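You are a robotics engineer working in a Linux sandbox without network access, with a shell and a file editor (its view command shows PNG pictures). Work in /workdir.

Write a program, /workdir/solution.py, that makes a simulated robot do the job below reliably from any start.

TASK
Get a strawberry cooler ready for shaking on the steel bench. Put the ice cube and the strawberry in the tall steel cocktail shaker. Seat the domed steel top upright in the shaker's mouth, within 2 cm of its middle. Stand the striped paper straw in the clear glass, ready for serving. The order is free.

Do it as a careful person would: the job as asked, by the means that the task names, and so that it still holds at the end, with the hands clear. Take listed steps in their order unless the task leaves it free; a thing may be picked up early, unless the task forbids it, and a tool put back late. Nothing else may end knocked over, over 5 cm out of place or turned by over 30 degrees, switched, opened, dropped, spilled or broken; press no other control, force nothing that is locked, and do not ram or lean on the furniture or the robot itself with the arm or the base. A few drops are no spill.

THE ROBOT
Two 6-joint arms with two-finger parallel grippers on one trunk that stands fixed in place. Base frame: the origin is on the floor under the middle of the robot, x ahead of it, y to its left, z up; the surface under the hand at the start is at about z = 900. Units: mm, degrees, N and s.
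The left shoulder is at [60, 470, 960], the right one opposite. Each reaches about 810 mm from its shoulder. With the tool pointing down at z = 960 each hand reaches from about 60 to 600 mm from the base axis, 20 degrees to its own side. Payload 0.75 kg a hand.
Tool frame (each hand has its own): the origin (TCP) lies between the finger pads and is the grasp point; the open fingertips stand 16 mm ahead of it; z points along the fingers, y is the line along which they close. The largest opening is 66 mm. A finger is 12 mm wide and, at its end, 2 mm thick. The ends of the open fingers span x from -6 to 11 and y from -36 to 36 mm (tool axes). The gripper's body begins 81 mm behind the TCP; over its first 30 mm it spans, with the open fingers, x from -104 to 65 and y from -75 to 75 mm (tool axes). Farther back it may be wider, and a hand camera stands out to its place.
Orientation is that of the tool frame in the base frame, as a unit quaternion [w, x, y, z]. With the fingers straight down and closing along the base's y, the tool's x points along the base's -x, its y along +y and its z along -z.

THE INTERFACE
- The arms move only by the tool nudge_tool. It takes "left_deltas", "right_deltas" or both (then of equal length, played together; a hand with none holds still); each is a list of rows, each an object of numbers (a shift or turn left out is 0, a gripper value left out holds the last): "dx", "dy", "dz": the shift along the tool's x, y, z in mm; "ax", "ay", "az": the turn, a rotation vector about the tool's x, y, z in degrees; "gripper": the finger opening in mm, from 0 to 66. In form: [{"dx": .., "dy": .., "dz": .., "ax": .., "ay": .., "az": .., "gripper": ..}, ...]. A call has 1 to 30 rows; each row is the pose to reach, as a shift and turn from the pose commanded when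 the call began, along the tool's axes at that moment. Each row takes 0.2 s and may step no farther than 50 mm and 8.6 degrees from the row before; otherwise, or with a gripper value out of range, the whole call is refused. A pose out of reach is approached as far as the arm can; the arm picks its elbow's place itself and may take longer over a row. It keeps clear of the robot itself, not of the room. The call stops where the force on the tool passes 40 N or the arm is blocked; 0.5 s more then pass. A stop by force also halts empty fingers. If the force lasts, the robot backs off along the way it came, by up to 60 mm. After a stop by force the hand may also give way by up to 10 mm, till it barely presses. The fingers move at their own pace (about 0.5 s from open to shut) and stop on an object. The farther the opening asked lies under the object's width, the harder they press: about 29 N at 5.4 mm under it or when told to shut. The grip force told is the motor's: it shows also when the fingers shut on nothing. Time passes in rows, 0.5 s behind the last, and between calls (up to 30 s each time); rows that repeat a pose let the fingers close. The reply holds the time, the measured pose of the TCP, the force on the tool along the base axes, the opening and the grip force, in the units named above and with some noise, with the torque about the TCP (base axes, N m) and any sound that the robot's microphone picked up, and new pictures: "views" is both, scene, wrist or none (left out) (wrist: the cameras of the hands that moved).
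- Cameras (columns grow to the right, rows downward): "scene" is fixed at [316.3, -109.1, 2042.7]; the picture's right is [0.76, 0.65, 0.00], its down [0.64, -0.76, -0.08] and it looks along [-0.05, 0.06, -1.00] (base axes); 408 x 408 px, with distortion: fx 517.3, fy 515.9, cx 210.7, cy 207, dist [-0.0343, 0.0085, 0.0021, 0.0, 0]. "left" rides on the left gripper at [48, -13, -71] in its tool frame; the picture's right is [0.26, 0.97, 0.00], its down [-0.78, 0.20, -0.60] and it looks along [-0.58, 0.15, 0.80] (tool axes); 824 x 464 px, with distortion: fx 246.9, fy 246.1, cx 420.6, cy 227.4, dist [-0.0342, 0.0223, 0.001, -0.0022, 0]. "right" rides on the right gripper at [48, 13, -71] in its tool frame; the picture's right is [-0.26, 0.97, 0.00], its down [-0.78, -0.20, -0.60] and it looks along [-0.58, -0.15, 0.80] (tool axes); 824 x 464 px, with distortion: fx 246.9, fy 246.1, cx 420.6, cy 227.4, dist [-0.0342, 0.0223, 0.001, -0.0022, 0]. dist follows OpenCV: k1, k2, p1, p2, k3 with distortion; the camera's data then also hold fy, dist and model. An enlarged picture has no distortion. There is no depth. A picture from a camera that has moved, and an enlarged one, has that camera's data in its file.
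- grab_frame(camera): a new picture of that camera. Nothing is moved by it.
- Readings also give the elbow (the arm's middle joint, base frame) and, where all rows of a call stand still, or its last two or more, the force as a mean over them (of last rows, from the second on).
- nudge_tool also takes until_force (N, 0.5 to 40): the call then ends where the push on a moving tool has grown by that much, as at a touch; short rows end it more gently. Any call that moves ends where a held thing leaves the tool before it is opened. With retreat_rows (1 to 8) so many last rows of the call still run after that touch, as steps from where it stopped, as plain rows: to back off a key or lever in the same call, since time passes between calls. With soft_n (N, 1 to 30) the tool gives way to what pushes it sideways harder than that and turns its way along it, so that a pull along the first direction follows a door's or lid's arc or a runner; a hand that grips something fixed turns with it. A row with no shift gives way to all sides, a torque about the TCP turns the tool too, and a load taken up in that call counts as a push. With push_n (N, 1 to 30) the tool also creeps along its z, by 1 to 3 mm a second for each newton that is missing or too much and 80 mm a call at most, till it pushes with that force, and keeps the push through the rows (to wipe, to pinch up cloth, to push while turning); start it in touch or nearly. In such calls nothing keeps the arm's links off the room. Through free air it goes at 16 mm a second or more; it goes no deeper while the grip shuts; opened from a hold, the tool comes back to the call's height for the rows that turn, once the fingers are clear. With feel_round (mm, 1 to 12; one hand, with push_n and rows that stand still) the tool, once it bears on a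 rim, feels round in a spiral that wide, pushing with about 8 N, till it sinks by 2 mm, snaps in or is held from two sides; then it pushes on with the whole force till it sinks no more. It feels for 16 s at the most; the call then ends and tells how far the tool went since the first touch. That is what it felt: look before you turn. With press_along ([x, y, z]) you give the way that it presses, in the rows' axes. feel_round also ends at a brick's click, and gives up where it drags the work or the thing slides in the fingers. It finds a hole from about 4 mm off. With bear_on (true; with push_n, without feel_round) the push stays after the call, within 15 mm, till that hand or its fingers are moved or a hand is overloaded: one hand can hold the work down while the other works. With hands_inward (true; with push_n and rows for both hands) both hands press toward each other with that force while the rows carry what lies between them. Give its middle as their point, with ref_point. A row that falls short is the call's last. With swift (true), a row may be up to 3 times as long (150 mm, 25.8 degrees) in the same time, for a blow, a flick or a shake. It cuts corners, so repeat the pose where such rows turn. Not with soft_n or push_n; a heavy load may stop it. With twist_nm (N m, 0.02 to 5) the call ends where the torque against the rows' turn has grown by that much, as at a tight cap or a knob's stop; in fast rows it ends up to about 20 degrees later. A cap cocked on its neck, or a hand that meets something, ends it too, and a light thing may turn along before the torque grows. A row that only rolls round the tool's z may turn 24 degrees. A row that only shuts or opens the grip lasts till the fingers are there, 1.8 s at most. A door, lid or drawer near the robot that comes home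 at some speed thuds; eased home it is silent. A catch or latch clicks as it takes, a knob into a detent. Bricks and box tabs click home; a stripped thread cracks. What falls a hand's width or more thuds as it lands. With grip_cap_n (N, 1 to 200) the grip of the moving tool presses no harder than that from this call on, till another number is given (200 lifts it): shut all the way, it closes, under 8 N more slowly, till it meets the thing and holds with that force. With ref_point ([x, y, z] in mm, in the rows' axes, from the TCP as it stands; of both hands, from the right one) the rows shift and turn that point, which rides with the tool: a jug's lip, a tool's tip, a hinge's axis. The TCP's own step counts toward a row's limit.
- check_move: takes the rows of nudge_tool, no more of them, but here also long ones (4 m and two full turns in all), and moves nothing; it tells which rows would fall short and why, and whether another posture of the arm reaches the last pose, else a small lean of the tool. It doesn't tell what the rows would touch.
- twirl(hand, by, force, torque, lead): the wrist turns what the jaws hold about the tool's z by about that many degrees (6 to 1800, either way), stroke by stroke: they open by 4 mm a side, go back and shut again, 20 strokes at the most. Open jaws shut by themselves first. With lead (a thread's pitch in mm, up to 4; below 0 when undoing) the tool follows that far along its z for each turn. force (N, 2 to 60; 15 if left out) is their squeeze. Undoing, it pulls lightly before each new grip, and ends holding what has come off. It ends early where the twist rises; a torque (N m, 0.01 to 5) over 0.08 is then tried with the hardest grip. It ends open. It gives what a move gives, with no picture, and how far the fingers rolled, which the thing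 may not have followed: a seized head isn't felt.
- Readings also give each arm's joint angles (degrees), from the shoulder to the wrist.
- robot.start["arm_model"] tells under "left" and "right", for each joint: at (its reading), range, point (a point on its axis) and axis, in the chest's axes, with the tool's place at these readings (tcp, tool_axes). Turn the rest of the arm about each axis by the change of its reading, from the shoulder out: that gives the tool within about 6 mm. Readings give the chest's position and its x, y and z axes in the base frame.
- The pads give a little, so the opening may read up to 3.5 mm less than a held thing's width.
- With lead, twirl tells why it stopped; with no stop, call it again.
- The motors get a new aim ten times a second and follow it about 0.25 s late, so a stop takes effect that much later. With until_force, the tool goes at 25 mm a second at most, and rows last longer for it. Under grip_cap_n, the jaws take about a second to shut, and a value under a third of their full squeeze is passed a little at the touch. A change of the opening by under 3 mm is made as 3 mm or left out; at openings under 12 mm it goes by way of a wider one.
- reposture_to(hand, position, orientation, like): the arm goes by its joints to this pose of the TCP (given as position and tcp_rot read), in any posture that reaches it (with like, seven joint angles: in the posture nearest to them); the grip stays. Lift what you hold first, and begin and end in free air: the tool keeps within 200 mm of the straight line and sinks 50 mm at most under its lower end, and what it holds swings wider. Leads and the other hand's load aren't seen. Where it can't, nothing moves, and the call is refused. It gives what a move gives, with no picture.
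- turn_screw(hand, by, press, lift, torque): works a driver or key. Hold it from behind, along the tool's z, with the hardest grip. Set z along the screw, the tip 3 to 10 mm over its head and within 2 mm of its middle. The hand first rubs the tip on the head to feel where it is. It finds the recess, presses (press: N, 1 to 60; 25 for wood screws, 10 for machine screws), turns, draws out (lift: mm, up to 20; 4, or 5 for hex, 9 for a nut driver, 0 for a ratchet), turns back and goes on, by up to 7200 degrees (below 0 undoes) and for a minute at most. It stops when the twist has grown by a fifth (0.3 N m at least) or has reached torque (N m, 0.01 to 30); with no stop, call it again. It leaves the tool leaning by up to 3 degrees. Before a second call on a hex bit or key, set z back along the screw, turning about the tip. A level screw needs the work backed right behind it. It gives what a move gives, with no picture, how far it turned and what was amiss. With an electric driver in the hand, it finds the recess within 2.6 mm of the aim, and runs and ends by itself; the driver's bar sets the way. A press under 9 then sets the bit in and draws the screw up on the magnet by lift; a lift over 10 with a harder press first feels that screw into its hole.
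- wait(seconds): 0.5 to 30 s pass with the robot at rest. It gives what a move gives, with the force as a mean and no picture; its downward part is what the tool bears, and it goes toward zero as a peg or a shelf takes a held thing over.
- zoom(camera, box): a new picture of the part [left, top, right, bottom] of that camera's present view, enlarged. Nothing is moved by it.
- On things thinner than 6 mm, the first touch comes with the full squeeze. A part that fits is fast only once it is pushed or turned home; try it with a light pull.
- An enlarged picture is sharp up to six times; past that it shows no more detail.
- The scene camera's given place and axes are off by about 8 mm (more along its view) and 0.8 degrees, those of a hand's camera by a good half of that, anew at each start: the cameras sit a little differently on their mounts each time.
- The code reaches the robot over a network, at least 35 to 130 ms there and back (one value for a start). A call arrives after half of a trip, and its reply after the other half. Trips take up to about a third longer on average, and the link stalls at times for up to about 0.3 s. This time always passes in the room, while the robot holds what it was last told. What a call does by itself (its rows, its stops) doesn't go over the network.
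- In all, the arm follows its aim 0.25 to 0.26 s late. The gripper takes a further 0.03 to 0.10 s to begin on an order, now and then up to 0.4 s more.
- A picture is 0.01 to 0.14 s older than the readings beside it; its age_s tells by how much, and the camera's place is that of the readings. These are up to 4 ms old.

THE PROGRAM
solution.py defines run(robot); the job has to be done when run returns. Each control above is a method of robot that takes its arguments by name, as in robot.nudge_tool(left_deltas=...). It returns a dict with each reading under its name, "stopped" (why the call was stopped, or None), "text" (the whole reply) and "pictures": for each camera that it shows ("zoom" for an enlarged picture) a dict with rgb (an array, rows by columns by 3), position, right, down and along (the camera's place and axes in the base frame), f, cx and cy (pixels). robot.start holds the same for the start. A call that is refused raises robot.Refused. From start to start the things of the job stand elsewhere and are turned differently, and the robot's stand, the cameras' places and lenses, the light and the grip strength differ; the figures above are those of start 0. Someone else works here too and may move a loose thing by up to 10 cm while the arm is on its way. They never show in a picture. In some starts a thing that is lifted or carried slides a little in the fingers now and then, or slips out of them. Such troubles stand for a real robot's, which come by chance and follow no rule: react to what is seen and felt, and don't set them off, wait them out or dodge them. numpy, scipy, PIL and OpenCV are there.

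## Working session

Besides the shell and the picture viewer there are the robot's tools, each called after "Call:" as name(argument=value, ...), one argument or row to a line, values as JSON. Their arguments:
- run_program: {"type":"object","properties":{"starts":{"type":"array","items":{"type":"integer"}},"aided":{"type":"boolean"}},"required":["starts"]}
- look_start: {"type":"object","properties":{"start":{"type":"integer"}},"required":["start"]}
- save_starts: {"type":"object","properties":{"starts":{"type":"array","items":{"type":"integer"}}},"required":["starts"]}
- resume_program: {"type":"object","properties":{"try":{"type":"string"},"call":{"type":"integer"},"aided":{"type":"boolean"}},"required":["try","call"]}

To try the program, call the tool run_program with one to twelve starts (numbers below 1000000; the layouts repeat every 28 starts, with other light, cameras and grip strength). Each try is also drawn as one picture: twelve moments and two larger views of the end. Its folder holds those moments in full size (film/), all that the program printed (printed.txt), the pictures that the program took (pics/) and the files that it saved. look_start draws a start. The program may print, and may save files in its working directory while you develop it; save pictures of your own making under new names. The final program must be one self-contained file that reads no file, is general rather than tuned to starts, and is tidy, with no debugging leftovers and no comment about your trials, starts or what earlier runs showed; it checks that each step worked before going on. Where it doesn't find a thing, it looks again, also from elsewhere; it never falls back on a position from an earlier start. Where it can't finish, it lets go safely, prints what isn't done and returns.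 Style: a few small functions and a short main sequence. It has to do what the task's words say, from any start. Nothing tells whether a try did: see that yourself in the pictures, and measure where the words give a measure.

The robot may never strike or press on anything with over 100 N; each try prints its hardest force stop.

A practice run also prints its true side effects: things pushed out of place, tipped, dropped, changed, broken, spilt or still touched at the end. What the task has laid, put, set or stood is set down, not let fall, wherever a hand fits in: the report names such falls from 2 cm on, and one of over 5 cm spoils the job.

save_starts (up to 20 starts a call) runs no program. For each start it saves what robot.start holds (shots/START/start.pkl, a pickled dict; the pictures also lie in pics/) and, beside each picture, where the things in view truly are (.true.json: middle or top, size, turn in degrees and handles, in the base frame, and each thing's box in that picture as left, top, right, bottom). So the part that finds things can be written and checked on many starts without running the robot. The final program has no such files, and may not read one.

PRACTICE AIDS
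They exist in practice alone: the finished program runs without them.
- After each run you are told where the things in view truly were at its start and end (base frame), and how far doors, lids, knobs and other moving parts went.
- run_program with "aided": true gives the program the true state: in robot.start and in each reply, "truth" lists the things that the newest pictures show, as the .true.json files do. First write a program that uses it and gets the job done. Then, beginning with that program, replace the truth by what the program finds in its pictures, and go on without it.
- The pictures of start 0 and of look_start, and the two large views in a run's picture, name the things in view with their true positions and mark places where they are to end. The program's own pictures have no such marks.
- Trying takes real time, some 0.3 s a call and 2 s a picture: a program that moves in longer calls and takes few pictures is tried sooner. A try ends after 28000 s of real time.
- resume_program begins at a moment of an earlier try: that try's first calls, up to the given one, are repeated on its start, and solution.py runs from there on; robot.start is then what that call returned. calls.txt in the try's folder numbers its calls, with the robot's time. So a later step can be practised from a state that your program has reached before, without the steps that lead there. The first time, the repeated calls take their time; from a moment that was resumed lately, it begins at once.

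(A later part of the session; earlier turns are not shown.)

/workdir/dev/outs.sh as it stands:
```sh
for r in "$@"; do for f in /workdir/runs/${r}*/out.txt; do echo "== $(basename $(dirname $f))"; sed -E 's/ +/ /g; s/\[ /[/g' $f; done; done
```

Call:
resume_program(
  try="073_start2017",
  call=151,
  aided=true,
)

```text
start 2017: the program ran to its end; ended at 514 s after 159 calls; force stops 0; side effects: shaker lid is still touched; picture: runs/075_start2017/film.png
truly, at the start (base frame, mm): ice cube middle [345.0, -280.0, 912.0], turned -95.0 degrees; cocktail shaker middle [435.0, -88.0, 971.0], turned -103.0 degrees; hulled strawberry middle [305.0, -108.0, 916.0], turned 111.0 degrees; shaker top middle [447.0, -336.0, 946.0], turned -135.0 degrees; paper straw middle [319.0, -4.0, 904.0], turned -93.0 degrees; water glass top [422.0, 91.0, 912.0], turned 149.0 degrees; mini oven temperature dial middle [554.0, -562.0, 1093.0], turned to 0.0 degrees (shut 0.0, open 270.0); probe thermometer middle [452.0, 385.0, 909.0], turned -93.0 degrees; mini oven timer dial middle [554.0, -562.0, 994.0], turned to 0.0 degrees (shut 0.0, open 270.0); mini oven door middle [579.0, -343.0, 1044.0], turned to -0.0 degrees (shut 0.0, open 88.0); microwave door middle [561.0, 296.0, 1051.0], turned to 0.0 degrees (shut 0.0, open 100.0); soup bowl middle [417.0, 788.0, 926.0], turned -92.0 degrees
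truly, at the end (base frame, mm): cocktail shaker middle [433.0, -96.0, 971.0], turned -104.0 degrees; hulled strawberry middle [305.0, -108.0, 916.0], turned 111.0 degrees; shaker top middle [433.0, -97.0, 1102.0], turned -110.0 degrees; paper straw middle [319.0, -4.0, 904.0], turned -93.0 degrees; water glass top [422.0, 91.0, 912.0], turned 149.0 degrees; microwave time dial middle [524.0, 53.0, 1057.0], turned to 0.0 degrees (shut 0.0, open 330.0); microwave start button middle [532.0, 31.0, 950.0], slid to -0.0 (shut 0.0, open 2.0); water glass middle [422.0, 91.0, 949.0], turned 149.0 degrees; microwave stop button middle [534.0, 75.0, 950.0], slid to -0.0 (shut 0.0, open 2.0); mini oven door middle [579.0, -343.0, 1044.0], turned to -0.0 degrees (shut 0.0, open 88.0); microwave door middle [561.0, 296.0, 1051.0], turned to 0.0 degrees (shut 0.0, open 100.0)
truly, parts that move: mini oven temperature dial turns from 0 (shut) to 270 (open) degrees: 0 at the start, 0 to 0 on the way, 0 at the end; mini oven timer dial turns from 0 (shut) to 270 (open) degrees: 0 at the start, 0 to 0 on the way, 0 at the end; mini oven door turns from 0 (shut) to 88 (open) degrees: -0 at the start, -0 to -0 on the way, -0 at the end; microwave door turns from 0 (shut) to 100 (open) degrees: 0 at the start, 0 to 0 on the way, 0 at the end; microwave time dial turns from 0 (shut) to 330 (open) degrees: 0 at the start, 0 to 0 on the way, 0 at the end; microwave start button slides from 0 (shut) to 2 (open) mm: -0 at the start, -0 to -0 on the way, -0 at the end; microwave stop button slides from 0 (shut) to 2 (open) mm: -0 at the start, -0 to -0 on the way, -0 at the end
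```

Call:
resume_program(
  try="073_start2017",
  call=151,
  aided=true,
)

```text
start 2017: the program ran to its end; ended at 409 s after 75 calls; force stops 0; side effects: shaker lid is still touched; picture: runs/076_start2017/film.png
truly, at the start (base frame, mm): ice cube middle [345.0, -280.0, 912.0], turned -95.0 degrees; cocktail shaker middle [435.0, -88.0, 971.0], turned -103.0 degrees; hulled strawberry middle [305.0, -108.0, 916.0], turned 111.0 degrees; shaker top middle [447.0, -336.0, 946.0], turned -135.0 degrees; paper straw middle [319.0, -4.0, 904.0], turned -93.0 degrees; water glass top [422.0, 91.0, 912.0], turned 149.0 degrees; mini oven temperature dial middle [554.0, -562.0, 1093.0], turned to 0.0 degrees (shut 0.0, open 270.0); probe thermometer middle [452.0, 385.0, 909.0], turned -93.0 degrees; mini oven timer dial middle [554.0, -562.0, 994.0], turned to 0.0 degrees (shut 0.0, open 270.0); mini oven door middle [579.0, -343.0, 1044.0], turned to -0.0 degrees (shut 0.0, open 88.0); microwave door middle [561.0, 296.0, 1051.0], turned to 0.0 degrees (shut 0.0, open 100.0); soup bowl middle [417.0, 788.0, 926.0], turned -92.0 degrees
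truly, at the end (base frame, mm): ice cube middle [345.0, -280.0, 912.0], turned -95.0 degrees; cocktail shaker middle [438.0, -63.0, 971.0], turned -102.0 degrees; hulled strawberry middle [305.0, -108.0, 916.0], turned 111.0 degrees; shaker top middle [438.0, -62.0, 1079.0], turned -119.0 degrees; paper straw middle [319.0, -4.0, 904.0], turned -93.0 degrees; water glass top [422.0, 91.0, 912.0], turned 149.0 degrees; microwave time dial middle [524.0, 53.0, 1057.0], turned to 0.0 degrees (shut 0.0, open 330.0); microwave start button middle [532.0, 31.0, 950.0], slid to -0.0 (shut 0.0, open 2.0); microwave stop button middle [534.0, 75.0, 950.0], slid to -0.0 (shut 0.0, open 2.0); water glass middle [422.0, 91.0, 949.0], turned 149.0 degrees; mini oven door middle [579.0, -343.0, 1044.0], turned to -0.0 degrees (shut 0.0, open 88.0); microwave door middle [561.0, 296.0, 1051.0], turned to 0.0 degrees (shut 0.0, open 100.0)
truly, parts that move: mini oven temperature dial turns from 0 (shut) to 270 (open) degrees: 0 at the start, 0 to 0 on the way, 0 at the end; mini oven timer dial turns from 0 (shut) to 270 (open) degrees: 0 at the start, 0 to 0 on the way, 0 at the end; mini oven door turns from 0 (shut) to 88 (open) degrees: -0 at the start, -0 to -0 on the way, -0 at the end; microwave door turns from 0 (shut) to 100 (open) degrees: 0 at the start, 0 to 0 on the way, 0 at the end; microwave time dial turns from 0 (shut) to 330 (open) degrees: 0 at the start, 0 to 0 on the way, 0 at the end; microwave start button slides from 0 (shut) to 2 (open) mm: -0 at the start, -0 to -0 on the way, -0 at the end; microwave stop button slides from 0 (shut) to 2 (open) mm: -0 at the start, -0 to -0 on the way, -0 at the end
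```

Call:
resume_program(
  try="073_start1003",
  call=153,
  aided=true,
)

```text
start 1003: the program ran to its end; ended at 369 s after 42 calls; force stops 0; side effects: shaker lid is still touched; picture: runs/077_start1003/film.png
truly, at the start (base frame, mm): ice cube middle [472.0, -241.0, 912.0], turned 97.0 degrees; cocktail shaker middle [581.0, -8.0, 971.0], turned -87.0 degrees; hulled strawberry middle [500.0, 99.0, 916.0], turned -115.0 degrees; shaker top middle [538.0, -152.0, 946.0], turned -96.0 degrees; paper straw middle [475.0, 56.0, 904.0], turned -90.0 degrees; water glass top [617.0, 178.0, 912.0], turned -136.0 degrees; probe thermometer middle [591.0, 450.0, 909.0], turned -90.0 degrees; microwave door middle [704.0, 366.0, 1051.0], turned to -0.0 degrees (shut 0.0, open 100.0); mini oven temperature dial middle [734.0, -492.0, 1093.0], turned to 0.0 degrees (shut 0.0, open 270.0)
truly, at the end (base frame, mm): ice cube middle [472.0, -241.0, 912.0], turned 97.0 degrees; cocktail shaker middle [581.0, -7.0, 971.0], turned -86.0 degrees; hulled strawberry middle [500.0, 99.0, 916.0], turned -115.0 degrees; shaker top middle [580.0, -8.0, 1079.0], turned -85.0 degrees; paper straw middle [475.0, 56.0, 904.0], turned -90.0 degrees; water glass top [617.0, 178.0, 912.0], turned -136.0 degrees; microwave time dial middle [677.0, 121.0, 1057.0], turned to 0.0 degrees (shut 0.0, open 330.0); microwave start button middle [686.0, 99.0, 950.0], slid to -0.0 (shut 0.0, open 2.0); microwave stop button middle [686.0, 143.0, 950.0], slid to -0.0 (shut 0.0, open 2.0); water glass middle [617.0, 178.0, 949.0], turned -136.0 degrees; mini oven door middle [749.0, -272.0, 1044.0], turned to -0.0 degrees (shut 0.0, open 88.0); microwave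 door middle [704.0, 366.0, 1051.0], turned to -0.0 degrees (shut 0.0, open 100.0)
truly, parts that move: microwave door turns from 0 (shut) to 100 (open) degrees: -0 at the start, -0 to -0 on the way, -0 at the end; mini oven temperature dial turns from 0 (shut) to 270 (open) degrees: 0 at the start, 0 to 0 on the way, 0 at the end; mini oven door turns from 0 (shut) to 88 (open) degrees: -0 at the start, -0 to -0 on the way, -0 at the end; microwave time dial turns from 0 (shut) to 330 (open) degrees: 0 at the start, 0 to 0 on the way, 0 at the end; microwave start button slides from 0 (shut) to 2 (open) mm: -0 at the start, -0 to -0 on the way, -0 at the end; mini oven timer dial turns from 0 (shut) to 270 (open) degrees: 0 at the start, 0 to 0 on the way, 0 at the end; microwave stop button slides from 0 (shut) to 2 (open) mm: -0 at the start, -0 to -0 on the way, -0 at the end; microwave turntable turns from 0 (shut) to 90 (open) degrees: 0 at the start, 0 to 0 on the way, 0 at the end
```

Call:
resume_program(
  try="073_start1003",
  call=153,
  aided=true,
)

```text
start 1003: the program ran to its end; ended at 362 s after 36 calls; force stops 0; side effects: shaker lid is still touched; picture: runs/078_start1003/film.png
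truly, at the start (base frame, mm): ice cube middle [472.0, -241.0, 912.0], turned 97.0 degrees; cocktail shaker middle [581.0, -8.0, 971.0], turned -87.0 degrees; hulled strawberry middle [500.0, 99.0, 916.0], turned -115.0 degrees; shaker top middle [538.0, -152.0, 946.0], turned -96.0 degrees; paper straw middle [475.0, 56.0, 904.0], turned -90.0 degrees; water glass top [617.0, 178.0, 912.0], turned -136.0 degrees; probe thermometer middle [591.0, 450.0, 909.0], turned -90.0 degrees; microwave door middle [704.0, 366.0, 1051.0], turned to -0.0 degrees (shut 0.0, open 100.0); mini oven temperature dial middle [734.0, -492.0, 1093.0], turned to 0.0 degrees (shut 0.0, open 270.0)
truly, at the end (base frame, mm): ice cube middle [472.0, -241.0, 912.0], turned 97.0 degrees; cocktail shaker middle [580.0, -4.0, 972.0], turned -86.0 degrees; hulled strawberry middle [500.0, 99.0, 916.0], turned -115.0 degrees; shaker top middle [579.0, -4.0, 1079.0], turned -81.0 degrees; paper straw middle [475.0, 56.0, 904.0], turned -90.0 degrees; water glass top [617.0, 178.0, 912.0], turned -136.0 degrees; microwave time dial middle [677.0, 121.0, 1057.0], turned to 0.0 degrees (shut 0.0, open 330.0); microwave start button middle [686.0, 99.0, 950.0], slid to -0.0 (shut 0.0, open 2.0); microwave stop button middle [686.0, 143.0, 950.0], slid to -0.0 (shut 0.0, open 2.0); water glass middle [617.0, 178.0, 949.0], turned -136.0 degrees; mini oven door middle [749.0, -272.0, 1044.0], turned to -0.0 degrees (shut 0.0, open 88.0); microwave door middle [704.0, 366.0, 1051.0], turned to -0.0 degrees (shut 0.0, open 100.0)
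truly, parts that move: microwave door turns from 0 (shut) to 100 (open) degrees: -0 at the start, -0 to -0 on the way, -0 at the end; mini oven temperature dial turns from 0 (shut) to 270 (open) degrees: 0 at the start, 0 to 0 on the way, 0 at the end; microwave time dial turns from 0 (shut) to 330 (open) degrees: 0 at the start, 0 to 0 on the way, 0 at the end; microwave start button slides from 0 (shut) to 2 (open) mm: -0 at the start, -0 to -0 on the way, -0 at the end; microwave stop button slides from 0 (shut) to 2 (open) mm: -0 at the start, -0 to -0 on the way, -0 at the end; mini oven door turns from 0 (shut) to 88 (open) degrees: -0 at the start, -0 to -0 on the way, -0 at the end
```

Call:
resume_program(
  try="073_start1002",
  call=163,
  aided=true,
)

```text
start 1002: the program ran to its end; ended at 452 s after 64 calls; force stops 0; side effects: shaker lid is still touched; picture: runs/079_start1002/film.png
truly, at the start (base frame, mm): ice cube middle [503.0, -298.0, 912.0], turned 46.0 degrees; cocktail shaker middle [602.0, -129.0, 971.0], turned -62.0 degrees; hulled strawberry middle [443.0, -169.0, 916.0], turned -154.0 degrees; shaker top middle [609.0, -360.0, 946.0], turned 21.0 degrees; paper straw middle [489.0, 16.0, 904.0], turned -93.0 degrees; water glass top [540.0, 161.0, 912.0], turned -40.0 degrees; probe thermometer middle [625.0, 404.0, 909.0], turned -93.0 degrees; mini oven temperature dial middle [720.0, -544.0, 1093.0], turned to 0.0 degrees (shut 0.0, open 270.0)
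truly, at the end (base frame, mm): ice cube middle [503.0, -298.0, 912.0], turned 46.0 degrees; cocktail shaker middle [602.0, -132.0, 971.0], turned -62.0 degrees; hulled strawberry middle [443.0, -169.0, 916.0], turned -154.0 degrees; shaker top middle [603.0, -132.0, 1079.0], turned 13.0 degrees; paper straw middle [489.0, 16.0, 904.0], turned -93.0 degrees; water glass top [540.0, 161.0, 912.0], turned -40.0 degrees; microwave time dial middle [694.0, 71.0, 1057.0], turned to 0.0 degrees (shut 0.0, open 330.0); mini oven door middle [746.0, -325.0, 1044.0], turned to -0.0 degrees (shut 0.0, open 88.0); microwave start button middle [702.0, 49.0, 950.0], slid to -0.0 (shut 0.0, open 2.0); microwave stop button middle [704.0, 93.0, 950.0], slid to -0.0 (shut 0.0, open 2.0); water glass middle [540.0, 161.0, 949.0], turned -40.0 degrees; mini oven temperature dial middle [720.0, -544.0, 1093.0], turned to 0.0 degrees (shut 0.0, open 270.0); mini oven timer dial middle [720.0, -544.0, 994.0], turned to 0.0 degrees (shut 0.0, open 270.0)
truly, parts that move: mini oven temperature dial turns from 0 (shut) to 270 (open) degrees: 0 at the start, 0 to 0 on the way, 0 at the end; mini oven door turns from 0 (shut) to 88 (open) degrees: -0 at the start, -0 to -0 on the way, -0 at the end; microwave time dial turns from 0 (shut) to 330 (open) degrees: 0 at the start, 0 to 0 on the way, 0 at the end; mini oven timer dial turns from 0 (shut) to 270 (open) degrees: 0 at the start, 0 to 0 on the way, 0 at the end; microwave start button slides from 0 (shut) to 2 (open) mm: -0 at the start, -0 to -0 on the way, -0 at the end; microwave stop button slides from 0 (shut) to 2 (open) mm: -0 at the start, -0 to -0 on the way, -0 at the end; microwave door turns from 0 (shut) to 100 (open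) degrees: 0 at the start, 0 to 0 on the way, 0 at the end; microwave turntable turns from 0 (shut) to 90 (open) degrees: 0 at the start, 0 to 0 on the way, 0 at the end
```

Call:
resume_program(
  try="073_start1002",
  call=163,
  aided=true,
)

```text
start 1002: the program ran to its end; ended at 502 s after 101 calls; force stops 0; side effects: shaker lid is still touched; picture: runs/080_start1002/film.png
truly, at the start (base frame, mm): ice cube middle [503.0, -298.0, 912.0], turned 46.0 degrees; cocktail shaker middle [602.0, -129.0, 971.0], turned -62.0 degrees; hulled strawberry middle [443.0, -169.0, 916.0], turned -154.0 degrees; shaker top middle [609.0, -360.0, 946.0], turned 21.0 degrees; paper straw middle [489.0, 16.0, 904.0], turned -93.0 degrees; water glass top [540.0, 161.0, 912.0], turned -40.0 degrees; probe thermometer middle [625.0, 404.0, 909.0], turned -93.0 degrees; mini oven temperature dial middle [720.0, -544.0, 1093.0], turned to 0.0 degrees (shut 0.0, open 270.0)
truly, at the end (base frame, mm): ice cube middle [503.0, -298.0, 912.0], turned 46.0 degrees; cocktail shaker middle [600.0, -138.0, 972.0], turned -62.0 degrees; hulled strawberry middle [443.0, -169.0, 916.0], turned -154.0 degrees; shaker top middle [600.0, -137.0, 1080.0], turned 1.0 degrees; paper straw middle [489.0, 16.0, 904.0], turned -93.0 degrees; water glass top [540.0, 161.0, 912.0], turned -40.0 degrees; microwave time dial middle [694.0, 71.0, 1057.0], turned to 0.0 degrees (shut 0.0, open 330.0); mini oven door middle [746.0, -325.0, 1044.0], turned to -0.0 degrees (shut 0.0, open 88.0); microwave start button middle [702.0, 49.0, 950.0], slid to -0.0 (shut 0.0, open 2.0); microwave stop button middle [704.0, 93.0, 950.0], slid to -0.0 (shut 0.0,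 open 2.0); water glass middle [540.0, 161.0, 949.0], turned -40.0 degrees; mini oven temperature dial middle [720.0, -544.0, 1093.0], turned to 0.0 degrees (shut 0.0, open 270.0); mini oven timer dial middle [720.0, -544.0, 994.0], turned to 0.0 degrees (shut 0.0, open 270.0)
truly, parts that move: mini oven temperature dial turns from 0 (shut) to 270 (open) degrees: 0 at the start, 0 to 0 on the way, 0 at the end; microwave time dial turns from 0 (shut) to 330 (open) degrees: 0 at the start, 0 to 0 on the way, 0 at the end; mini oven door turns from 0 (shut) to 88 (open) degrees: -0 at the start, -0 to -0 on the way, -0 at the end; microwave start button slides from 0 (shut) to 2 (open) mm: -0 at the start, -0 to -0 on the way, -0 at the end; microwave stop button slides from 0 (shut) to 2 (open) mm: -0 at the start, -0 to -0 on the way, -0 at the end; mini oven timer dial turns from 0 (shut) to 270 (open) degrees: 0 at the start, 0 to 0 on the way, 0 at the end
```

```bash
cd /workdir; cp dev/final_057.py solution.py; sh dev/outs.sh 075 076 077 078 079 080
```

```text
== 075_start2017
dir 282
e2.6 at2.5 d1.8 [1 -2 117] t1/0 y17 m[0 -1]
e2.0 at2.0 d1.0 [1 -2 117] t1/0 y17 m[0 -1]
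e1.7 at2.2 d1.1 [1 -3 117] t1/0 y17 m[0 -1]
e1.4 at1.2 d1.3 [1 -2 117] t1/0 y17 m[0 -1]
e1.1 at1.2 d1.3 [0 -2 117] t1/0 y17 m[0 0]
e0.8 at0.6 d2.3 [4 -1 115] t2/1 y18 m[-1 0]
e0.5 at0.8 d2.0 [0 -1 116] t2/0 y17 m[-2 -8]
e0.0 at0.8 d-1.9 [1 -1 120] t3/0 y17 m[-2 -8]
e0.0 at0.7 d1.3 [-2 -1 117] t3/0 y19 m[-2 -8]
== 076_start2017
dir 65
e2.6 at2.7 d0.9 [-2 1 117] t1/0 y8 m[0 0]
e2.0 at2.4 d3.1 [-1 1 115] t1/0 y8 m[1 22]
e1.7 at1.6 d1.5 [-2 1 117] t2/0 y10 m[3 25]
e1.4 at2.6 d4.0 [0 1 114] t3/1 y8 | FIRM d10.1 [0 1 108] t1/0 y8 moved [3 25 0]
== 077_start1003
dir 197
e2.6 at3.0 d0.1 [-3 -2 117] t1/0 y0 m[0 0]
e2.0 at1.8 d4.9 [0 0 112] t0/0 y1 | FIRM d9.0 [-1 -1 108] t1/1 y1 moved [0 1 0]
== 078_start1003
dir 102
e2.6 at2.4 d2.3 [-1 0 115] t1/0 y5 | up [2 3 115] t1/2 y5 | FIRM d9.6 [-1 0 107] t0/0 y5 moved [-1 4 1]
== 079_start1002
dir 258
e2.6 at2.9 d1.1 [0 -2 117] t1/0 y23 m[-1 -1]
e2.0 at1.4 d1.3 [1 -2 117] t1/0 y24 m[-1 -3]
e1.7 at1.2 d4.6 [0 0 113] t1/1 y23 | FIRM d9.3 [1 0 108] t1/0 y23 moved [0 -3 0]
== 080_start1002
dir 230
e2.6 at1.9 d1.5 [0 -2 116] t2/0 y10 m[1 0]
e2.0 at2.6 d0.7 [0 -3 117] t2/0 y11 m[-1 -1]
e1.7 at2.3 d0.8 [1 -3 117] t2/0 y10 m[-2 -1]
e1.4 at1.4 d1.4 [-1 -1 116] t2/0 y10 m[-3 -8]
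e1.1 at0.8 d3.6 [0 0 114] t1/0 y11 | FIRM d8.3 [0 1 108] t1/0 y11 moved [-2 -9 1]
```

```bash
cd /workdir && md5sum solution.py dev/final_057.py && wc -l src/*.py && cat src/f_steps.py
```

```text
28d78d103e1ff0d48fa9d639eec35d86  solution.py
28d78d103e1ff0d48fa9d639eec35d86  dev/final_057.py
  176 src/a_geometry.py
  275 src/b_vision.py
   43 src/c_calib.py
  184 src/d_arm.py
  259 src/e_bench.py
  391 src/f_steps.py
 1328 total


# ---------------------------------------------------------------- planning

def tilt_of(pose):
    return angle_between(pose[:3, 2], UP)


def pinches(point, in_tool, headings, leans):
    """Tool poses that have a place between the fingers at a point."""
    return [tool_at(point, towards, lean) @ shift(-in_tool) for towards, lean in product(headings, leans)]


def awkwardness(arm, risk, tools):
    """The worst risk of some tool poses, and a cost for fingers that point across the arm."""
    across = angle_between(tools[0][:3, 2] * [1, 1, 0], (place(tools[0]) - shoulder(arm.side)) * [1, 1, 0])
    return (across / 25) ** 2 + max(risk(joints_for(arm.side, tool)) for tool in tools)


def grasps(bench, arm, name, tools, opening):
    """For each tool pose, the cost and the stops of getting there along the fingers."""
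    risk = bench.risk(arm, opening, name)
    for tool in tools:
        stops = [backed(tool, distance) for distance in (130, 55, 15, 0)]
        yield awkwardness(arm, risk, stops + [backed(tool, 90), lifted(tool, 40)]), (arm, stops, opening)


def releases(bench, arm):
    """The costs and stops of bringing the fingertips down into the shaker's mouth; deeper is better."""
    risk = bench.risk(arm, 38, 'shaker')
    for depth, lean, towards in product((19, 12, 5, -2), range(10, 61, 5), -SIDES[arm.side] * np.arange(-10, 91, 10)):
        tool, = pinches(bench.mouth + apply(turn(UP * towards), [13, 0, -depth]), TIPS, [towards], [lean])
        points = apply(tool, FINGER + [0, 19, 0]) - bench.mouth
        gap = np.maximum(RADII['shaker'] - 1 - norm(points[:, :2], axis=1), points[:, 2]).min()
        stops = [backed(lifted(tool, depth + 40), 80), lifted(tool, depth + 40), tool]
        yield awkwardness(arm, risk, stops) + dislike(3 * gap) - depth + lean / 5, (arm, stops, None)


def settings(bench, arm, held, poses, rise):
    """The costs of setting a load down from some way above, at one of some poses turned about the vertical."""
    risk = bench.risk(arm, 66, 'straw')
    for (spot, attitude), angle in product(poses, range(0, 360, 10)):
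        pose = shift(spot) @ turn(UP * angle) @ attitude
        yield awkwardness(arm, risk, [lifted(pose, up) @ inv(held) for up in (0, rise)]), pose


def stands(bench, arm, held):
    """The costs of standing the straw in the middle of the glass, leaning a little towards the rim."""
    floor = place(bench.things['glass']) + UP * 14
    return settings(bench, arm, held, [(floor, turn([0, tilt, 0]) @ shift(UP * -100)) for tilt in (165, 195)], 115)


def plan_release(bench, _):
    return cheapest((option for arm in bench.arms if arm.load for option in releases(bench, arm)), 'into the shaker')


def plan_morsel(bench, name):
    pose, opening, options = bench.things[name], 42 if name == 'ice' else 46, []
    for arm in bench.arms:
        onward = min(cost for cost, _ in releases(bench, arm))
        for skew, lean in product(range(-40, 41, 10), range(10, 51, 5)):
            tools = pinches(apply(pose, UP * 12.5), TIPS, heading(pose[:, 0]) + skew + np.arange(0, 360, 90), [lean])
            tools = [tool for tool in tools if abs(tool[:, 1] @ pose[:, 2]) < 0.2]
            extra = onward + (lean / 10 - 2) ** 2 + (name == 'ice') * (skew / 5) ** 4
            options += [(cost + extra, way) for cost, way in grasps(bench, arm, name, tools, opening)]
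    return cheapest(options, f'to the {name}')


def plan_top(bench, name):
    options = []
    for arm, lean in product(bench.arms, range(25, 96, 5)):
        seats = pinches(bench.mouth + UP * CAP, PADS, range(-90, 91, 10), [lean])
        onward = min(cost for cost, _ in grasps(bench, arm, name, seats, 66)) + (lean / 10 - 3.5) ** 2
        tools = [tool for tool in bench.things[name] @ pinches(UP * CAP, PADS, range(0, 360, 10), [lean])
                 if apply(tool, hand_points(66))[:, 2].min() > BENCH + 3]
        options += [(cost + onward, way) for cost, way in grasps(bench, arm, name, tools, 66)]
    return cheapest(options, 'to the top')


def both_ways(straw):
    return straw, straw @ turn([180, 0, 0])


def plan_straw(bench, name):
    """The straw is taken by one end, best where it juts over the edge and the fingers can reach well round it."""
    options = []
    for arm, straw, (about, lean) in product(bench.arms, both_ways(bench.things[name]),
                                             ((0, 45), (0, 33), (0, 15), (0, 0), (180, 0), (180, 15))):
        end = apply(straw, UP * -STRAW_GRIP)
        tool, = pinches(end, UP * 12, [heading(straw[:, 2]) + about], [lean])
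        extra = 60 * (arm.side == 'right')
        if bench.overhang(end) < 10:
            tool, extra = lifted(tool, BENCH + 1.3 - apply(tool, FINGER)[:, 2].min()), extra + 100
        extra += min(cost for cost, _ in stands(bench, arm, inv(tool) @ straw))
        options += [(cost + extra, way) for cost, way in grasps(bench, arm, name, [tool], 30)]
    return cheapest(options, 'to the straw')


# ---------------------------------------------------------------- taking and letting go

def check_hold(arm, squeeze=0.35):
    if not arm.holds(squeeze):
        raise Trouble(f'the {arm.load} is not firmly in the fingers')


def take(bench, arm, name):
    """Notes that the shut fingers have a thing, lifts it a little and checks the hold."""
    arm.load, arm.held, arm.taken_at = name, inv(arm.tool) @ bench.things.pop(name), arm.tool
    for rise in (12, 40):
        check_hold(arm)
        arm.move(lifted(arm.taken_at, rise))
    check_hold(arm)


def let_go(bench, arm):
    """Sets a load back where it was taken, unless it has slipped out, and opens the hand."""
    if arm.holds():
        bench.park(bench.other(arm))
        bench.travel(arm, lifted(arm.taken_at, 40))
        arm.press(arm.taken_at)
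    arm.grip(min(arm.opening + 20, 66))
    bench.lose(arm.load)
    bench.dropped.add(arm.load)
    arm.load = None
    arm.move(backed(arm.tool, 60))
    arm.grip(66)


# ---------------------------------------------------------------- the ice and the strawberry

def shows(name, light):
    """Whether the shaker's floor has a bright patch for the ice, or a dark one for the strawberry."""
    dark, floor, bright = np.percentile(light, [15, 60, 90])
    return (bright - floor if name == 'ice' else floor - dark) > 0.22


def carry_to_shaker(bench, name):
    arm = bench.approach(name, plan_morsel, 'shaker')
    arm.grip(0, 10 if name == 'ice' else 3)
    take(bench, arm, name)
    bench.approach('shaker', plan_release)
    check_hold(arm)
    arm.grip(arm.opening + 8)
    arm.load = None
    arm.move(lifted(arm.tool, bench.mouth[2] + 45 - arm.tool[2, 3]))
    arm.grip(66)
    return arm


def put_in_shaker(name, bench):
    """A thing that slipped and is nowhere on the bench may have fallen in, so the look inside decides."""
    bench.locate('shaker')
    arm = carry_to_shaker(bench, name) if name in bench.things else bench.arms[0]
    if not shows(name, bench.look_inside(arm)):
        bench.lose(name)
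        bench.dropped.add(name)
        raise Trouble(f'the {name} was not seen in the shaker')


# ---------------------------------------------------------------- the top

def sight_mouth(bench, watcher, top, attempt):
    """The pose of the top, which is expected at a pose over the shaker; None unless both are seen.

    The shaker stands on the bench, or hangs from the top if that has stuck in its mouth.
    """
    shots = bench.observe(watcher, bench.mouth + UP * 18, 85, attempt)
    top = pinpoint('top', shots, top, 14, 10, 16)
    levels = [(BENCH, 0)] + [(top.pose[2, 3] - HEIGHTS['shaker'] + 4, 4)] * (not bench.closed)
    shaker = max((pinpoint('shaker', shots, shift([*bench.mouth[:2], foot]), 16, play) for foot, play in levels),
                 key=lambda sighting: sighting.score)
    shots = [centred(shot, {'top': top.pose, 'shaker': shaker.pose}) for shot in shots]
    top = pinpoint('top', shots, top.pose, 2, 2, 4)
    bench.things['shaker'] = pinpoint('shaker', shots, shaker.pose, 2, 0).pose
    return top.pose if bench.confirm('shaker', shots) and top.margin > 0.1 - attempt / 50 else None


def next_seat(bench, arm, tried):
    """A pose of the top on the rim, turned a little from those already tried."""
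    options = []
    for cost, pose in settings(bench, arm, arm.held, [(bench.mouth, np.eye(4))], 30):
        turns = np.array([angle_between(pose[:3, 0], old[:3, 0]) for old in tried])
        options.append((cost + 40 * sum(turns < 5) + sum(turns[:1]) / 2, pose))
    return cheapest(options, 'onto the shaker')


def line_up(bench, arm, tried):
    """Holds the top upright just over the mouth, as the other hand sees it; gives its pose on the rim.

    Once there, the top stays low, as the shaker may hang from it.
    """
    for attempt in range(6):
        bench.locate('shaker')
        seat = next_seat(bench, arm, tried)
        hover = lifted(seat, 16) @ inv(arm.held)
        bench.park(bench.other(arm))
        if norm(place(hover) - place(arm.tool)) > 35:
            bench.travel(arm, lifted(hover, 9))
        arm.move(hover, 2)
        top = sight_mouth(bench, bench.other(arm), arm.tool @ arm.held, attempt + len(tried) % 3)
        check_hold(arm)
        if top is not None:
            arm.held = inv(arm.tool) @ top
            if tilt_of(top) < 3 + attempt / 2:
                return shift(bench.mouth - place(seat)) @ seat
    raise Trouble('the top was not seen upright over the shaker')


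def work_free(arm, tool):
    """Lifts a top that has caught on the rim, with a twist so that the shaker stays on the bench."""
    for rise, twist in ((2, 0), (2, 6), (6, -6), (16, 0)):
        arm.move(nudged(tool, np.r_[UP * rise, UP * twist]))


def feed_in(arm, seat):
    """Steers the top down into the mouth in small steps; False if it catches on the rim."""
    def gap():
        return place(seat) - place(arm.tool @ arm.held)

    arm.move(lifted(seat, 11) @ inv(arm.held), 1.5)
    for step in range(16):
        arm.creep(np.r_[0.8 * gap()[:2], min(gap()[2] + max(9 - 1.5 * step, 2), 0)])
        if gap()[2] > -3.3 and norm(gap()[:2]) < 0.3 + step / 30:
            break
    for aim in np.arange(gap()[2] + 1.5, 10, 1.5):
        arm.creep(UP * -1.5)
        if not aim - 4.5 < gap()[2] < 3.5:
            break
    return gap()[2] > 3.5


def press_home(arm, tool):
    """Presses the top down from a tool pose with it on the rim, till it sinks no more."""
    for aim in range(6, 31, 3):
        depth = aim - arm.press(lifted(tool, -aim))
        if depth > PLUG + 12:
            raise Trouble('the top met no shaker')
        if arm.force > 33 and depth < aim - 12 or PLUG - 1.2 < depth < aim - 6:
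            break
    arm.ease_off()


def check_seated(bench, watcher):
    for attempt in range(6):
        bench.locate('shaker')
        top = sight_mouth(bench, watcher, bench.standing['top'], attempt)
        if top is None:
            continue
        if tilt_of(top) < 5 and norm(place(top) - place(bench.standing['top'])) < 7:
            return
        bench.things['top'], bench.closed = top, False
        raise Trouble('the top is not right down in the mouth')
    raise Trouble('the top was not seen on the shaker')


def seat_top(bench):
    """The fit is tight, so a top that catches is lined up anew and turned a little."""
    arm = bench.approach('top', plan_top, 'shaker')
    arm.grip(0)
    bench.closed = False
    take(bench, arm, 'top')
    seats = []
    for tries_left in reversed(range(10)):
        seats.append(line_up(bench, arm, seats))
        stuck = bench.things['shaker'][2, 3] > BENCH + 8
        if feed_in(arm, seats[-1]) or stuck or not tries_left:
            break
        work_free(arm, seats[-1] @ inv(arm.held))
    press_home(arm, seats[-1] @ inv(arm.held))
    arm.grip(66)
    arm.load, bench.closed = None, True
    arm.move(backed(arm.tool, 70))
    check_seated(bench, bench.other(arm))


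# ---------------------------------------------------------------- the straw

def nip(arm):
    """Shuts the fingers just onto the straw, which a full squeeze would crush.

    Their least step is about 4 mm, so they are first set to the opening from which that step ends in a light grip.
    """
    wide, ready = 18.2, 11.15
    for attempt in range(30):
        arm.grip(wide, 3)
        arm.settle(1.3)
        arm.grip(np.clip(arm.opening - 7, 10.5, 12), 3)
        miss = arm.opening - ready
        wide = np.clip(wide - miss / 2, 16.5, 19.5)
        if abs(miss) < 0.3 + attempt / 50:
            arm.grip(arm.opening - 3.65, 3)
            if arm.squeeze > 1.7:
                return
    raise Trouble('the fingers found no hold on the straw')


def sight_straw(shots, poses):
    """The pose of the straw, which is expected near one of many poses; None unless it is seen."""
    nearby = shift(grid((10, 2), (10, 2), (0, 1)))[:, None] @ turn(grid((5, 1), (5, 1), (0, 1)))
    poses = likeliest('straw', shots, poses, 2.5)[1] @ nearby.reshape(-1, 4, 4)
    straw = Sighting('straw', shots, likeliest('straw', shots, poses, 2.5)[1], (5, 5, 5, 5, 5, 5))
    return straw.pose if straw.margin > -0.1 else None


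def held_straws(arm):
    """The poses of a straw that may have swung and slid in the fingers."""
    swings = turn(grid((24, 1.2), (24, 1.2), (0, 1)))[:, None] @ shift(np.outer(STRAW_GRIP + np.arange(-6, 13, 3), UP))
    return arm.tool @ arm.held @ shift(UP * -STRAW_GRIP) @ swings.reshape(-1, 4, 4)


def leaning_straws(glass):
    """The poses of a straw that stands on the floor of the glass and leans on its rim."""
    tips = grid((24, 3), (24, 3), (0, 1)) + UP * 14
    rims = turn(np.outer(range(0, 360, 5), UP))[:, :3, :3] @ [31, 0, HEIGHTS['glass']]
    halfway = unit(unit(rims[:, None] - tips) + UP).reshape(-1, 3)
    return glass @ shift(np.tile(tips, (len(rims), 1))) @ turn(180 * halfway) @ shift(UP * 100)


def hang_over_glass(bench, arm):
    """Holds the straw over the glass, as the other hand sees it; gives its pose on the glass's floor."""
    for attempt in range(4):
        bench.locate('glass')
        foot, stand = place(bench.things['glass']), cheapest(stands(bench, arm, arm.held), 'into the glass')
        bench.travel(arm, lifted(stand, 115) @ inv(arm.held))
        shots = bench.observe(bench.other(arm), foot + UP * 145, 140, attempt)
        check_hold(arm)
        straw, glass = sight_straw(shots, held_straws(arm)), bench.confirm('glass', shots)
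        if glass and straw is not None:
            arm.held = inv(arm.tool) @ straw
            return shift(place(glass.pose) - foot) @ stand
    raise Trouble('the straw was not seen over the glass')


def carry_to_glass(bench):
    arm = bench.approach('straw', plan_straw, 'glass')
    nip(arm)
    bench.things['straw'] = min(both_ways(bench.things['straw']), key=lambda straw: (inv(straw) @ arm.tool)[2, 3])
    take(bench, arm, 'straw')
    check_hold(arm, 1)
    stand = hang_over_glass(bench, arm)
    for rise in (105, 20, 0):
        arm.move(lifted(stand, rise) @ inv(arm.held), 2)
    arm.grip(24, 3)
    arm.load, bench.things['straw'] = None, stand
    arm.move(lifted(arm.tool, 60))
    arm.grip(66)
    return arm


def stand_straw(bench):
    bench.locate('glass')
    watcher = bench.other(carry_to_glass(bench)) if 'straw' in bench.things else bench.arms[0]
    glass = bench.things['glass']
    for attempt in range(3):
        if sight_straw(bench.observe(watcher, apply(glass, UP * 110), 110, attempt), leaning_straws(glass)) is not None:
            return
    bench.lose('straw')
    raise Trouble('the straw was not seen in the glass')


# ---------------------------------------------------------------- the job

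def succeeds(bench, step, tries):
    """Whether a step works within some tries; before each, the hands let go of what they hold."""
    for _ in range(tries):
        try:
            for arm in bench.arms:
                if arm.load:
                    let_go(bench, arm)
            step(bench)
            return True
        except (Trouble, bench.robot.Refused) as trouble:
            print(f'trouble: {trouble}')
    return False


def clear_hands(bench):
    for arm in bench.arms:
        bench.park(arm)


def run(robot):
    bench = Bench(robot)
    ready = succeeds(bench, Bench.survey, 2)
    for task, step in (('put the ice cube in the shaker', partial(put_in_shaker, 'ice')),
                       ('put the strawberry in the shaker', partial(put_in_shaker, 'strawberry')),
                       ('seat the top', seat_top), ('stand the straw in the glass', stand_straw)):
        if not (ready and succeeds(bench, step, 4)):
            print(f'not done: {task}')
    if not succeeds(bench, clear_hands, 2):
        print('not done: take the hands clear')
```

```bash
cd /workdir && cat src/d_arm.py && diff -r dev/src_057 src | head -400
```

```text
# ---------------------------------------------------------------- arms

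def mirrored(points):
    return np.r_[points, points * [1, -1, 1]]


def hand_points(opening):
    return mirrored(np.r_[FINGER + [0, opening / 2, 0], BODY])


def lifted(pose, rise):
    return shift(UP * rise) @ pose


def backed(tool, distance):
    return tool @ shift(UP * -distance)


def drawn_in(side, tool, fits=lambda tool: True):
    """The tool drawn towards its shoulder till the arm reaches it with a bent elbow, and it fits."""
    for _ in range(40):
        if norm(apply(tool, UP * -199.8) - shoulder(side)) < 578 and fits(tool):
            break
        tool = shift(10 * unit((shoulder(side) - place(tool)) * [1, 1, 0])) @ tool
    return tool


def strides(start, end, length, angle):
    step = pose_to_step(inv(start) @ end)
    return max(norm(step[:3]) / length, norm(step[3:]) / angle)


def line(side, start, end, spacing=20):
    """Joint angles along a straight move of the tool; None stands for a pose out of reach."""
    steps = np.linspace(0, pose_to_step(inv(start) @ end), int(strides(start, end, spacing, spacing / 4)) + 2)
    return [joints_for(side, start @ step_to_pose(step)) for step in steps[1:]]


def paced(side, path, speed):
    """A joint path cut into runs of rows, at a share of the top speed; each run starts and ends gently."""
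    tools = [links(side, joints)[1] for joints in path]
    progress = np.cumsum([0] + [strides(*pair, 46 * speed, 8) for pair in zip(tools, tools[1:])])
    cuts = np.linspace(0, progress[-1], int(progress[-1] / 16) + 2)
    for begin, end in zip(cuts, cuts[1:]):
        marks = begin + (end - begin) * np.sin(np.linspace(0, np.pi / 2, int(1.6 * (end - begin)) + 5)[1:]) ** 2
        yield np.transpose([np.interp(marks, progress, angles) for angles in np.transpose(path)])


def route(side, start, end, height):
    """Joint angles that take the tool up to a height, swing it across and bring it down."""
    first, second = (drawn_in(side, lifted(tool, height - tool[2, 3])) if height > tool[2, 3] else tool
                     for tool in (start, end))
    up, across = line(side, start, first), joints_for(side, second)
    if up[-1] is None or across is None:
        return [None]
    return up + list(np.linspace(up[-1], across, int(norm(across - up[-1]) / 3) + 2)) + line(side, second, end)


class Arm:
    """One arm, driven by its true pose: it makes up for joint offsets and for joints that trail."""

    def __init__(self, robot, side):
        self.robot, self.side, self.errors = robot, side, np.zeros(12)
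        self.rest = tool_at([250, 400 * SIDES[side], 1170], -15 * SIDES[side], 10)
        self.limits = np.delete(robot.start['arm_model'][side]['range'], 2, 0).T + [[1.5], [-1.5]]
        self.load, self.held, self.taken_at = None, None, None
        self.note(robot.start)
        self.goal, self.aim, self.lag = self.tool, self.joints, np.zeros((2, 6))

    @property
    def tool(self):
        return links(self.side, self.joints + self.errors[:6])[1]

    def note(self, reply):
        read = shift(reply[self.side + '_position'])
        read[:3, :3] = Rotation.from_quat(np.roll(reply[self.side + '_tcp_rot'], -1)).as_matrix()
        self.joints = joints_for(self.side, read)
        self.opening, self.squeeze = reply[self.side + '_grip_width'], reply[self.side + '_finger_force']
        self.force = norm(reply[self.side + '_ft_force'])

    def nudge(self, rows, aim, **options):
        """Plays rows that end with the joints aimed at some angles; gives why they were cut short, if they were."""
        reply = self.robot.nudge_tool(**{self.side + '_deltas': rows}, **options)
        self.note(reply)
        stopped = reply['stopped'] or ('came to its limit' if 'out of reach' in reply['text'] else None)
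        self.aim = self.joints if stopped else aim
        return stopped

    def trail(self, joints):
        """How far each joint's aim has to lead while its angle falls (first row) or grows (second row)."""
        wrist = apply(links(self.side, joints)[0], UP * 300) - shoulder(self.side)
        lead = self.lag + [-JOINT_PLAY / 2, JOINT_PLAY / 2]
        lead[0, 1] -= max(0.6, norm(wrist[:2]) / 140 - 0.9)
        return lead

    def send(self, aims):
        """Aims the joints along a path; False if a force cut that short."""
        for rows in paced(self.side, [self.aim, *np.clip(aims, *self.limits)], 0.4 if self.load else 1):
            frame = inv(links(self.side, self.aim)[1])
            steps = [pose_to_step(frame @ links(self.side, aim)[1]).tolist() for aim in rows]
            stopped = self.nudge([dict(zip(('dx', 'dy', 'dz', 'ax', 'ay', 'az'), step)) for step in steps], rows[-1])
            if stopped and 'force' in stopped:
                return False
            if stopped:
                raise Trouble(f'the {self.side} arm {stopped}')
        return True

    def drive(self, path, learning):
        """Drives through true joint angles and learns from where the joints come to rest; False if stopped."""
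        if any(joints is None for joints in path):
            raise Trouble('a pose is out of reach')
        start = goal = turned = self.joints
        aims, growing = [self.aim], np.zeros(6, int)
        for joints in path - self.errors[:6]:
            moving = abs(joints - goal) > 0.04
            turned = np.where(moving & (growing != (joints > goal)), goal, turned)
            growing, goal = np.where(moving, joints > goal, growing), np.where(moving, joints, goal)
            aims.append(np.where(moving, goal + np.choose(growing, self.trail(goal)), aims[-1]))
        arrived = self.send(aims)
        telling = np.array([1 - growing, growing]) * (goal != start) * (turned == start) | (abs(goal - turned) > 4)
        self.lag = self.lag + arrived * telling * np.clip(learning * (goal - self.joints), -0.4, 0.4)
        return arrived

    def follow(self, path):
        """Drives along a path. The joints' friction alone can stop it, so it goes on while that gains ground."""
        remaining = np.inf
        while not self.drive(path, 0.7):
            gaps = norm(path - self.errors[:6] - self.joints, axis=1)
            if gaps[-1] > remaining - 1:
                raise Trouble(f'the {self.side} arm is blocked')
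            path, remaining = path[gaps.argmin():], gaps[-1]
        if norm(place(self.tool) - place(links(self.side, path[-1])[1])) > 35:
            self.aim = self.joints
            raise Trouble(f'the {self.side} arm fell short')

    def move(self, tool, within=np.inf):
        """Moves the tool in a straight line."""
        self.goal = tool
        self.follow(line(self.side, self.tool, tool, 60))
        self.settle(within)

    def settle(self, within):
        """Corrects till the tool is within some millimetres of its last goal."""
        for attempt in range(7):
            if norm((place(self.tool) - place(self.goal)) * [1, 1, 0.6]) < within + attempt ** 2 / 40:
                return
            self.follow(line(self.side, self.tool, self.goal, 60))

    def creep(self, offset, twist=0):
        """Shifts the aim a little, and turns it about the vertical; leaving the joints' leads alone is steadiest."""
        self.send([joints_for(self.side, nudged(links(self.side, self.aim)[1], np.r_[offset, UP * twist]))])

    def press(self, tool):
        """Moves towards a pose that may be blocked; gives the height by which the tool stays over it."""
        self.drive(line(self.side, self.tool, tool, 60), 0)
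        return self.tool[2, 3] - tool[2, 3]

    def ease_off(self):
        self.send([self.joints + self.trail(self.joints).mean(0)])

    def grip(self, opening, cap=200):
        self.nudge([{'gripper': float(opening)}] * 3, self.aim, grip_cap_n=cap)

    def holds(self, squeeze=0.35):
        """Whether the fingers, given a moment to settle, are on their load."""
        self.note(self.robot.wait(seconds=1))
        least, most = WIDTHS[self.load]
        return least < self.opening < most and self.squeeze > squeeze

    def look(self, point=None, radius=None):
        """A picture from this hand's camera, enlarged to a radius round a point if these are given."""
        picture = self.robot.grab_frame(camera=self.side)['pictures'][self.side]
        shot = Shot(picture, self.side, self.joints, self.opening).correct(self.errors)
        if self.load:
            shot = shot.without({self.load: self.tool @ self.held})
        if point is None:
            return shot
        size = np.array(shot.light.shape[::-1])
        half = size * min(radius * picture['f'] / apply(shot.view, point)[2] / size[1], 0.5)
        centre = shot.project(shot.view, [point])[0].clip(half, size - half)
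        reply = self.robot.zoom(camera=self.side, box=np.r_[centre - half, centre + half].astype(int).tolist())
        return Shot(reply['pictures']['zoom'], self.side, self.joints, self.opening).correct(self.errors)
diff -r dev/src_057/a_geometry.py src/a_geometry.py
28,29c28,29
<     'top': [(0, 0), (0, 39), (10, 40), (10, 42.5), (15, 42.5), (26, 39), (38, 33), (53, 21),
<             (60, 21), (60, 23), (88, 22), (93, 18), (93, 0)],
---
>     'top': [(0, 0), (0, 39.1), (11, 40), (11, 42.4), (16, 42.4), (30, 38.4), (38, 35), (55.5, 21.2),
>             (62.5, 21.2), (62.5, 23), (88, 22), (93, 18), (93, 0)],
44c44
<     'top': [(10, 42.5), (15, 42.5), (60, 23)],
---
>     'top': [(11, 42.4), (16, 42.4), (62.5, 23)],
49a50,51
> # These mirror the room, so that they show more edges just inside their outline, but none just outside it.
> STEEL = ('shaker', 'top')
diff -r dev/src_057/b_vision.py src/b_vision.py
150c150,155
<     votes = np.einsum('nkc,kc->nk', shot.directions(pixels, blur), np.float32(doubled(normals)))
---
>     directions = shot.directions(pixels, blur)
>     if name in STEEL and step < 2:
>         radial = unit(points * [1, 1, 0])
>         flank = abs(radial @ unit(place(inv(typical)) * [1, 1, 0])) < 0.45
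>         directions -= 0.8 * flank[:, None] * shot.directions(shot.project(seen, points + 2 * radial), blur)
>     votes = np.einsum('nkc,kc->nk', directions, np.float32(doubled(normals)))
260a266,275
> 
> 
> def centred(shot, things):
>     """A copy of a picture with its camera shifted to fit some things, as no camera is quite where it is read."""
>     shot, shifts = copy(shot), shift(grid((4, 0.5), (4, 0.5), (0, 1)) @ shot.view[:3, :3])
>     view = shot.view @ shifts[sum(likeness(shot, name, shifts @ pose, 1) for name, pose in things.items()).argmax()]
>     offset, _ = refine(lambda x: {(shot, name): shift(x) @ view @ pose for name, pose in things.items()},
>                        (3, 3, 0.5), np.zeros(3), (1.2, 0.8))
>     shot.view = shift(offset) @ view
>     return shot
diff -r dev/src_057/d_arm.py src/d_arm.py
66a67
>         self.limits = np.delete(robot.start['arm_model'][side]['range'], 2, 0).T + [[1.5], [-1.5]]
86,87c87,89
<         self.aim = self.joints if reply['stopped'] else aim
<         return reply['stopped']
---
>         stopped = reply['stopped'] or ('came to its limit' if 'out of reach' in reply['text'] else None)
>         self.aim = self.joints if stopped else aim
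>         return stopped
98c100
<         for rows in paced(self.side, [self.aim, *aims], 0.4 if self.load else 1):
---
>         for rows in paced(self.side, [self.aim, *np.clip(aims, *self.limits)], 0.4 if self.load else 1):
147a150,153
> 
>     def creep(self, offset, twist=0):
>         """Shifts the aim a little, and turns it about the vertical; leaving the joints' leads alone is steadiest."""
>         self.send([joints_for(self.side, nudged(links(self.side, self.aim)[1], np.r_[offset, UP * twist]))])
diff -r dev/src_057/f_steps.py src/f_steps.py
170,171c170,174
<     bench.things['shaker'] = max((pinpoint('shaker', shots, shift([*bench.mouth[:2], foot]), 16, play)
<                                   for foot, play in levels), key=lambda sighting: sighting.score).pose
---
>     shaker = max((pinpoint('shaker', shots, shift([*bench.mouth[:2], foot]), 16, play) for foot, play in levels),
>                  key=lambda sighting: sighting.score)
>     shots = [centred(shot, {'top': top.pose, 'shaker': shaker.pose}) for shot in shots]
>     top = pinpoint('top', shots, top.pose, 2, 2, 4)
>     bench.things['shaker'] = pinpoint('shaker', shots, shaker.pose, 2, 0).pose
212,216c215,234
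< def push_in(arm, tool, firmly):
<     """Lowers the top from a tool pose with it on the rim, and presses it home; False if it catches on the rim."""
<     arm.move(lifted(tool, 9), 1.5)
<     arm.move(lifted(tool, 4), 0.9)
<     for aim in range(0, 31, 3):
---
> def feed_in(arm, seat):
>     """Steers the top down into the mouth in small steps; False if it catches on the rim."""
>     def gap():
>         return place(seat) - place(arm.tool @ arm.held)
> 
>     arm.move(lifted(seat, 11) @ inv(arm.held), 1.5)
>     for step in range(16):
>         arm.creep(np.r_[0.8 * gap()[:2], min(gap()[2] + max(9 - 1.5 * step, 2), 0)])
>         if gap()[2] > -3.3 and norm(gap()[:2]) < 0.3 + step / 30:
>             break
>     for aim in np.arange(gap()[2] + 1.5, 10, 1.5):
>         arm.creep(UP * -1.5)
>         if not aim - 4.5 < gap()[2] < 3.5:
>             break
>     return gap()[2] > 3.5
> 
> 
> def press_home(arm, tool):
>     """Presses the top down from a tool pose with it on the rim, till it sinks no more."""
>     for aim in range(6, 31, 3):
218,220d235
<         if depth < min(3.3, aim - 7) and not firmly:
<             work_free(arm, tool)
<             return False
226d240
<     return True
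252c266
<         if push_in(arm, seats[-1] @ inv(arm.held), stuck or not tries_left):
---
>         if feed_in(arm, seats[-1]) or stuck or not tries_left:
253a268,269
>         work_free(arm, seats[-1] @ inv(arm.held))
>     press_home(arm, seats[-1] @ inv(arm.held))
```

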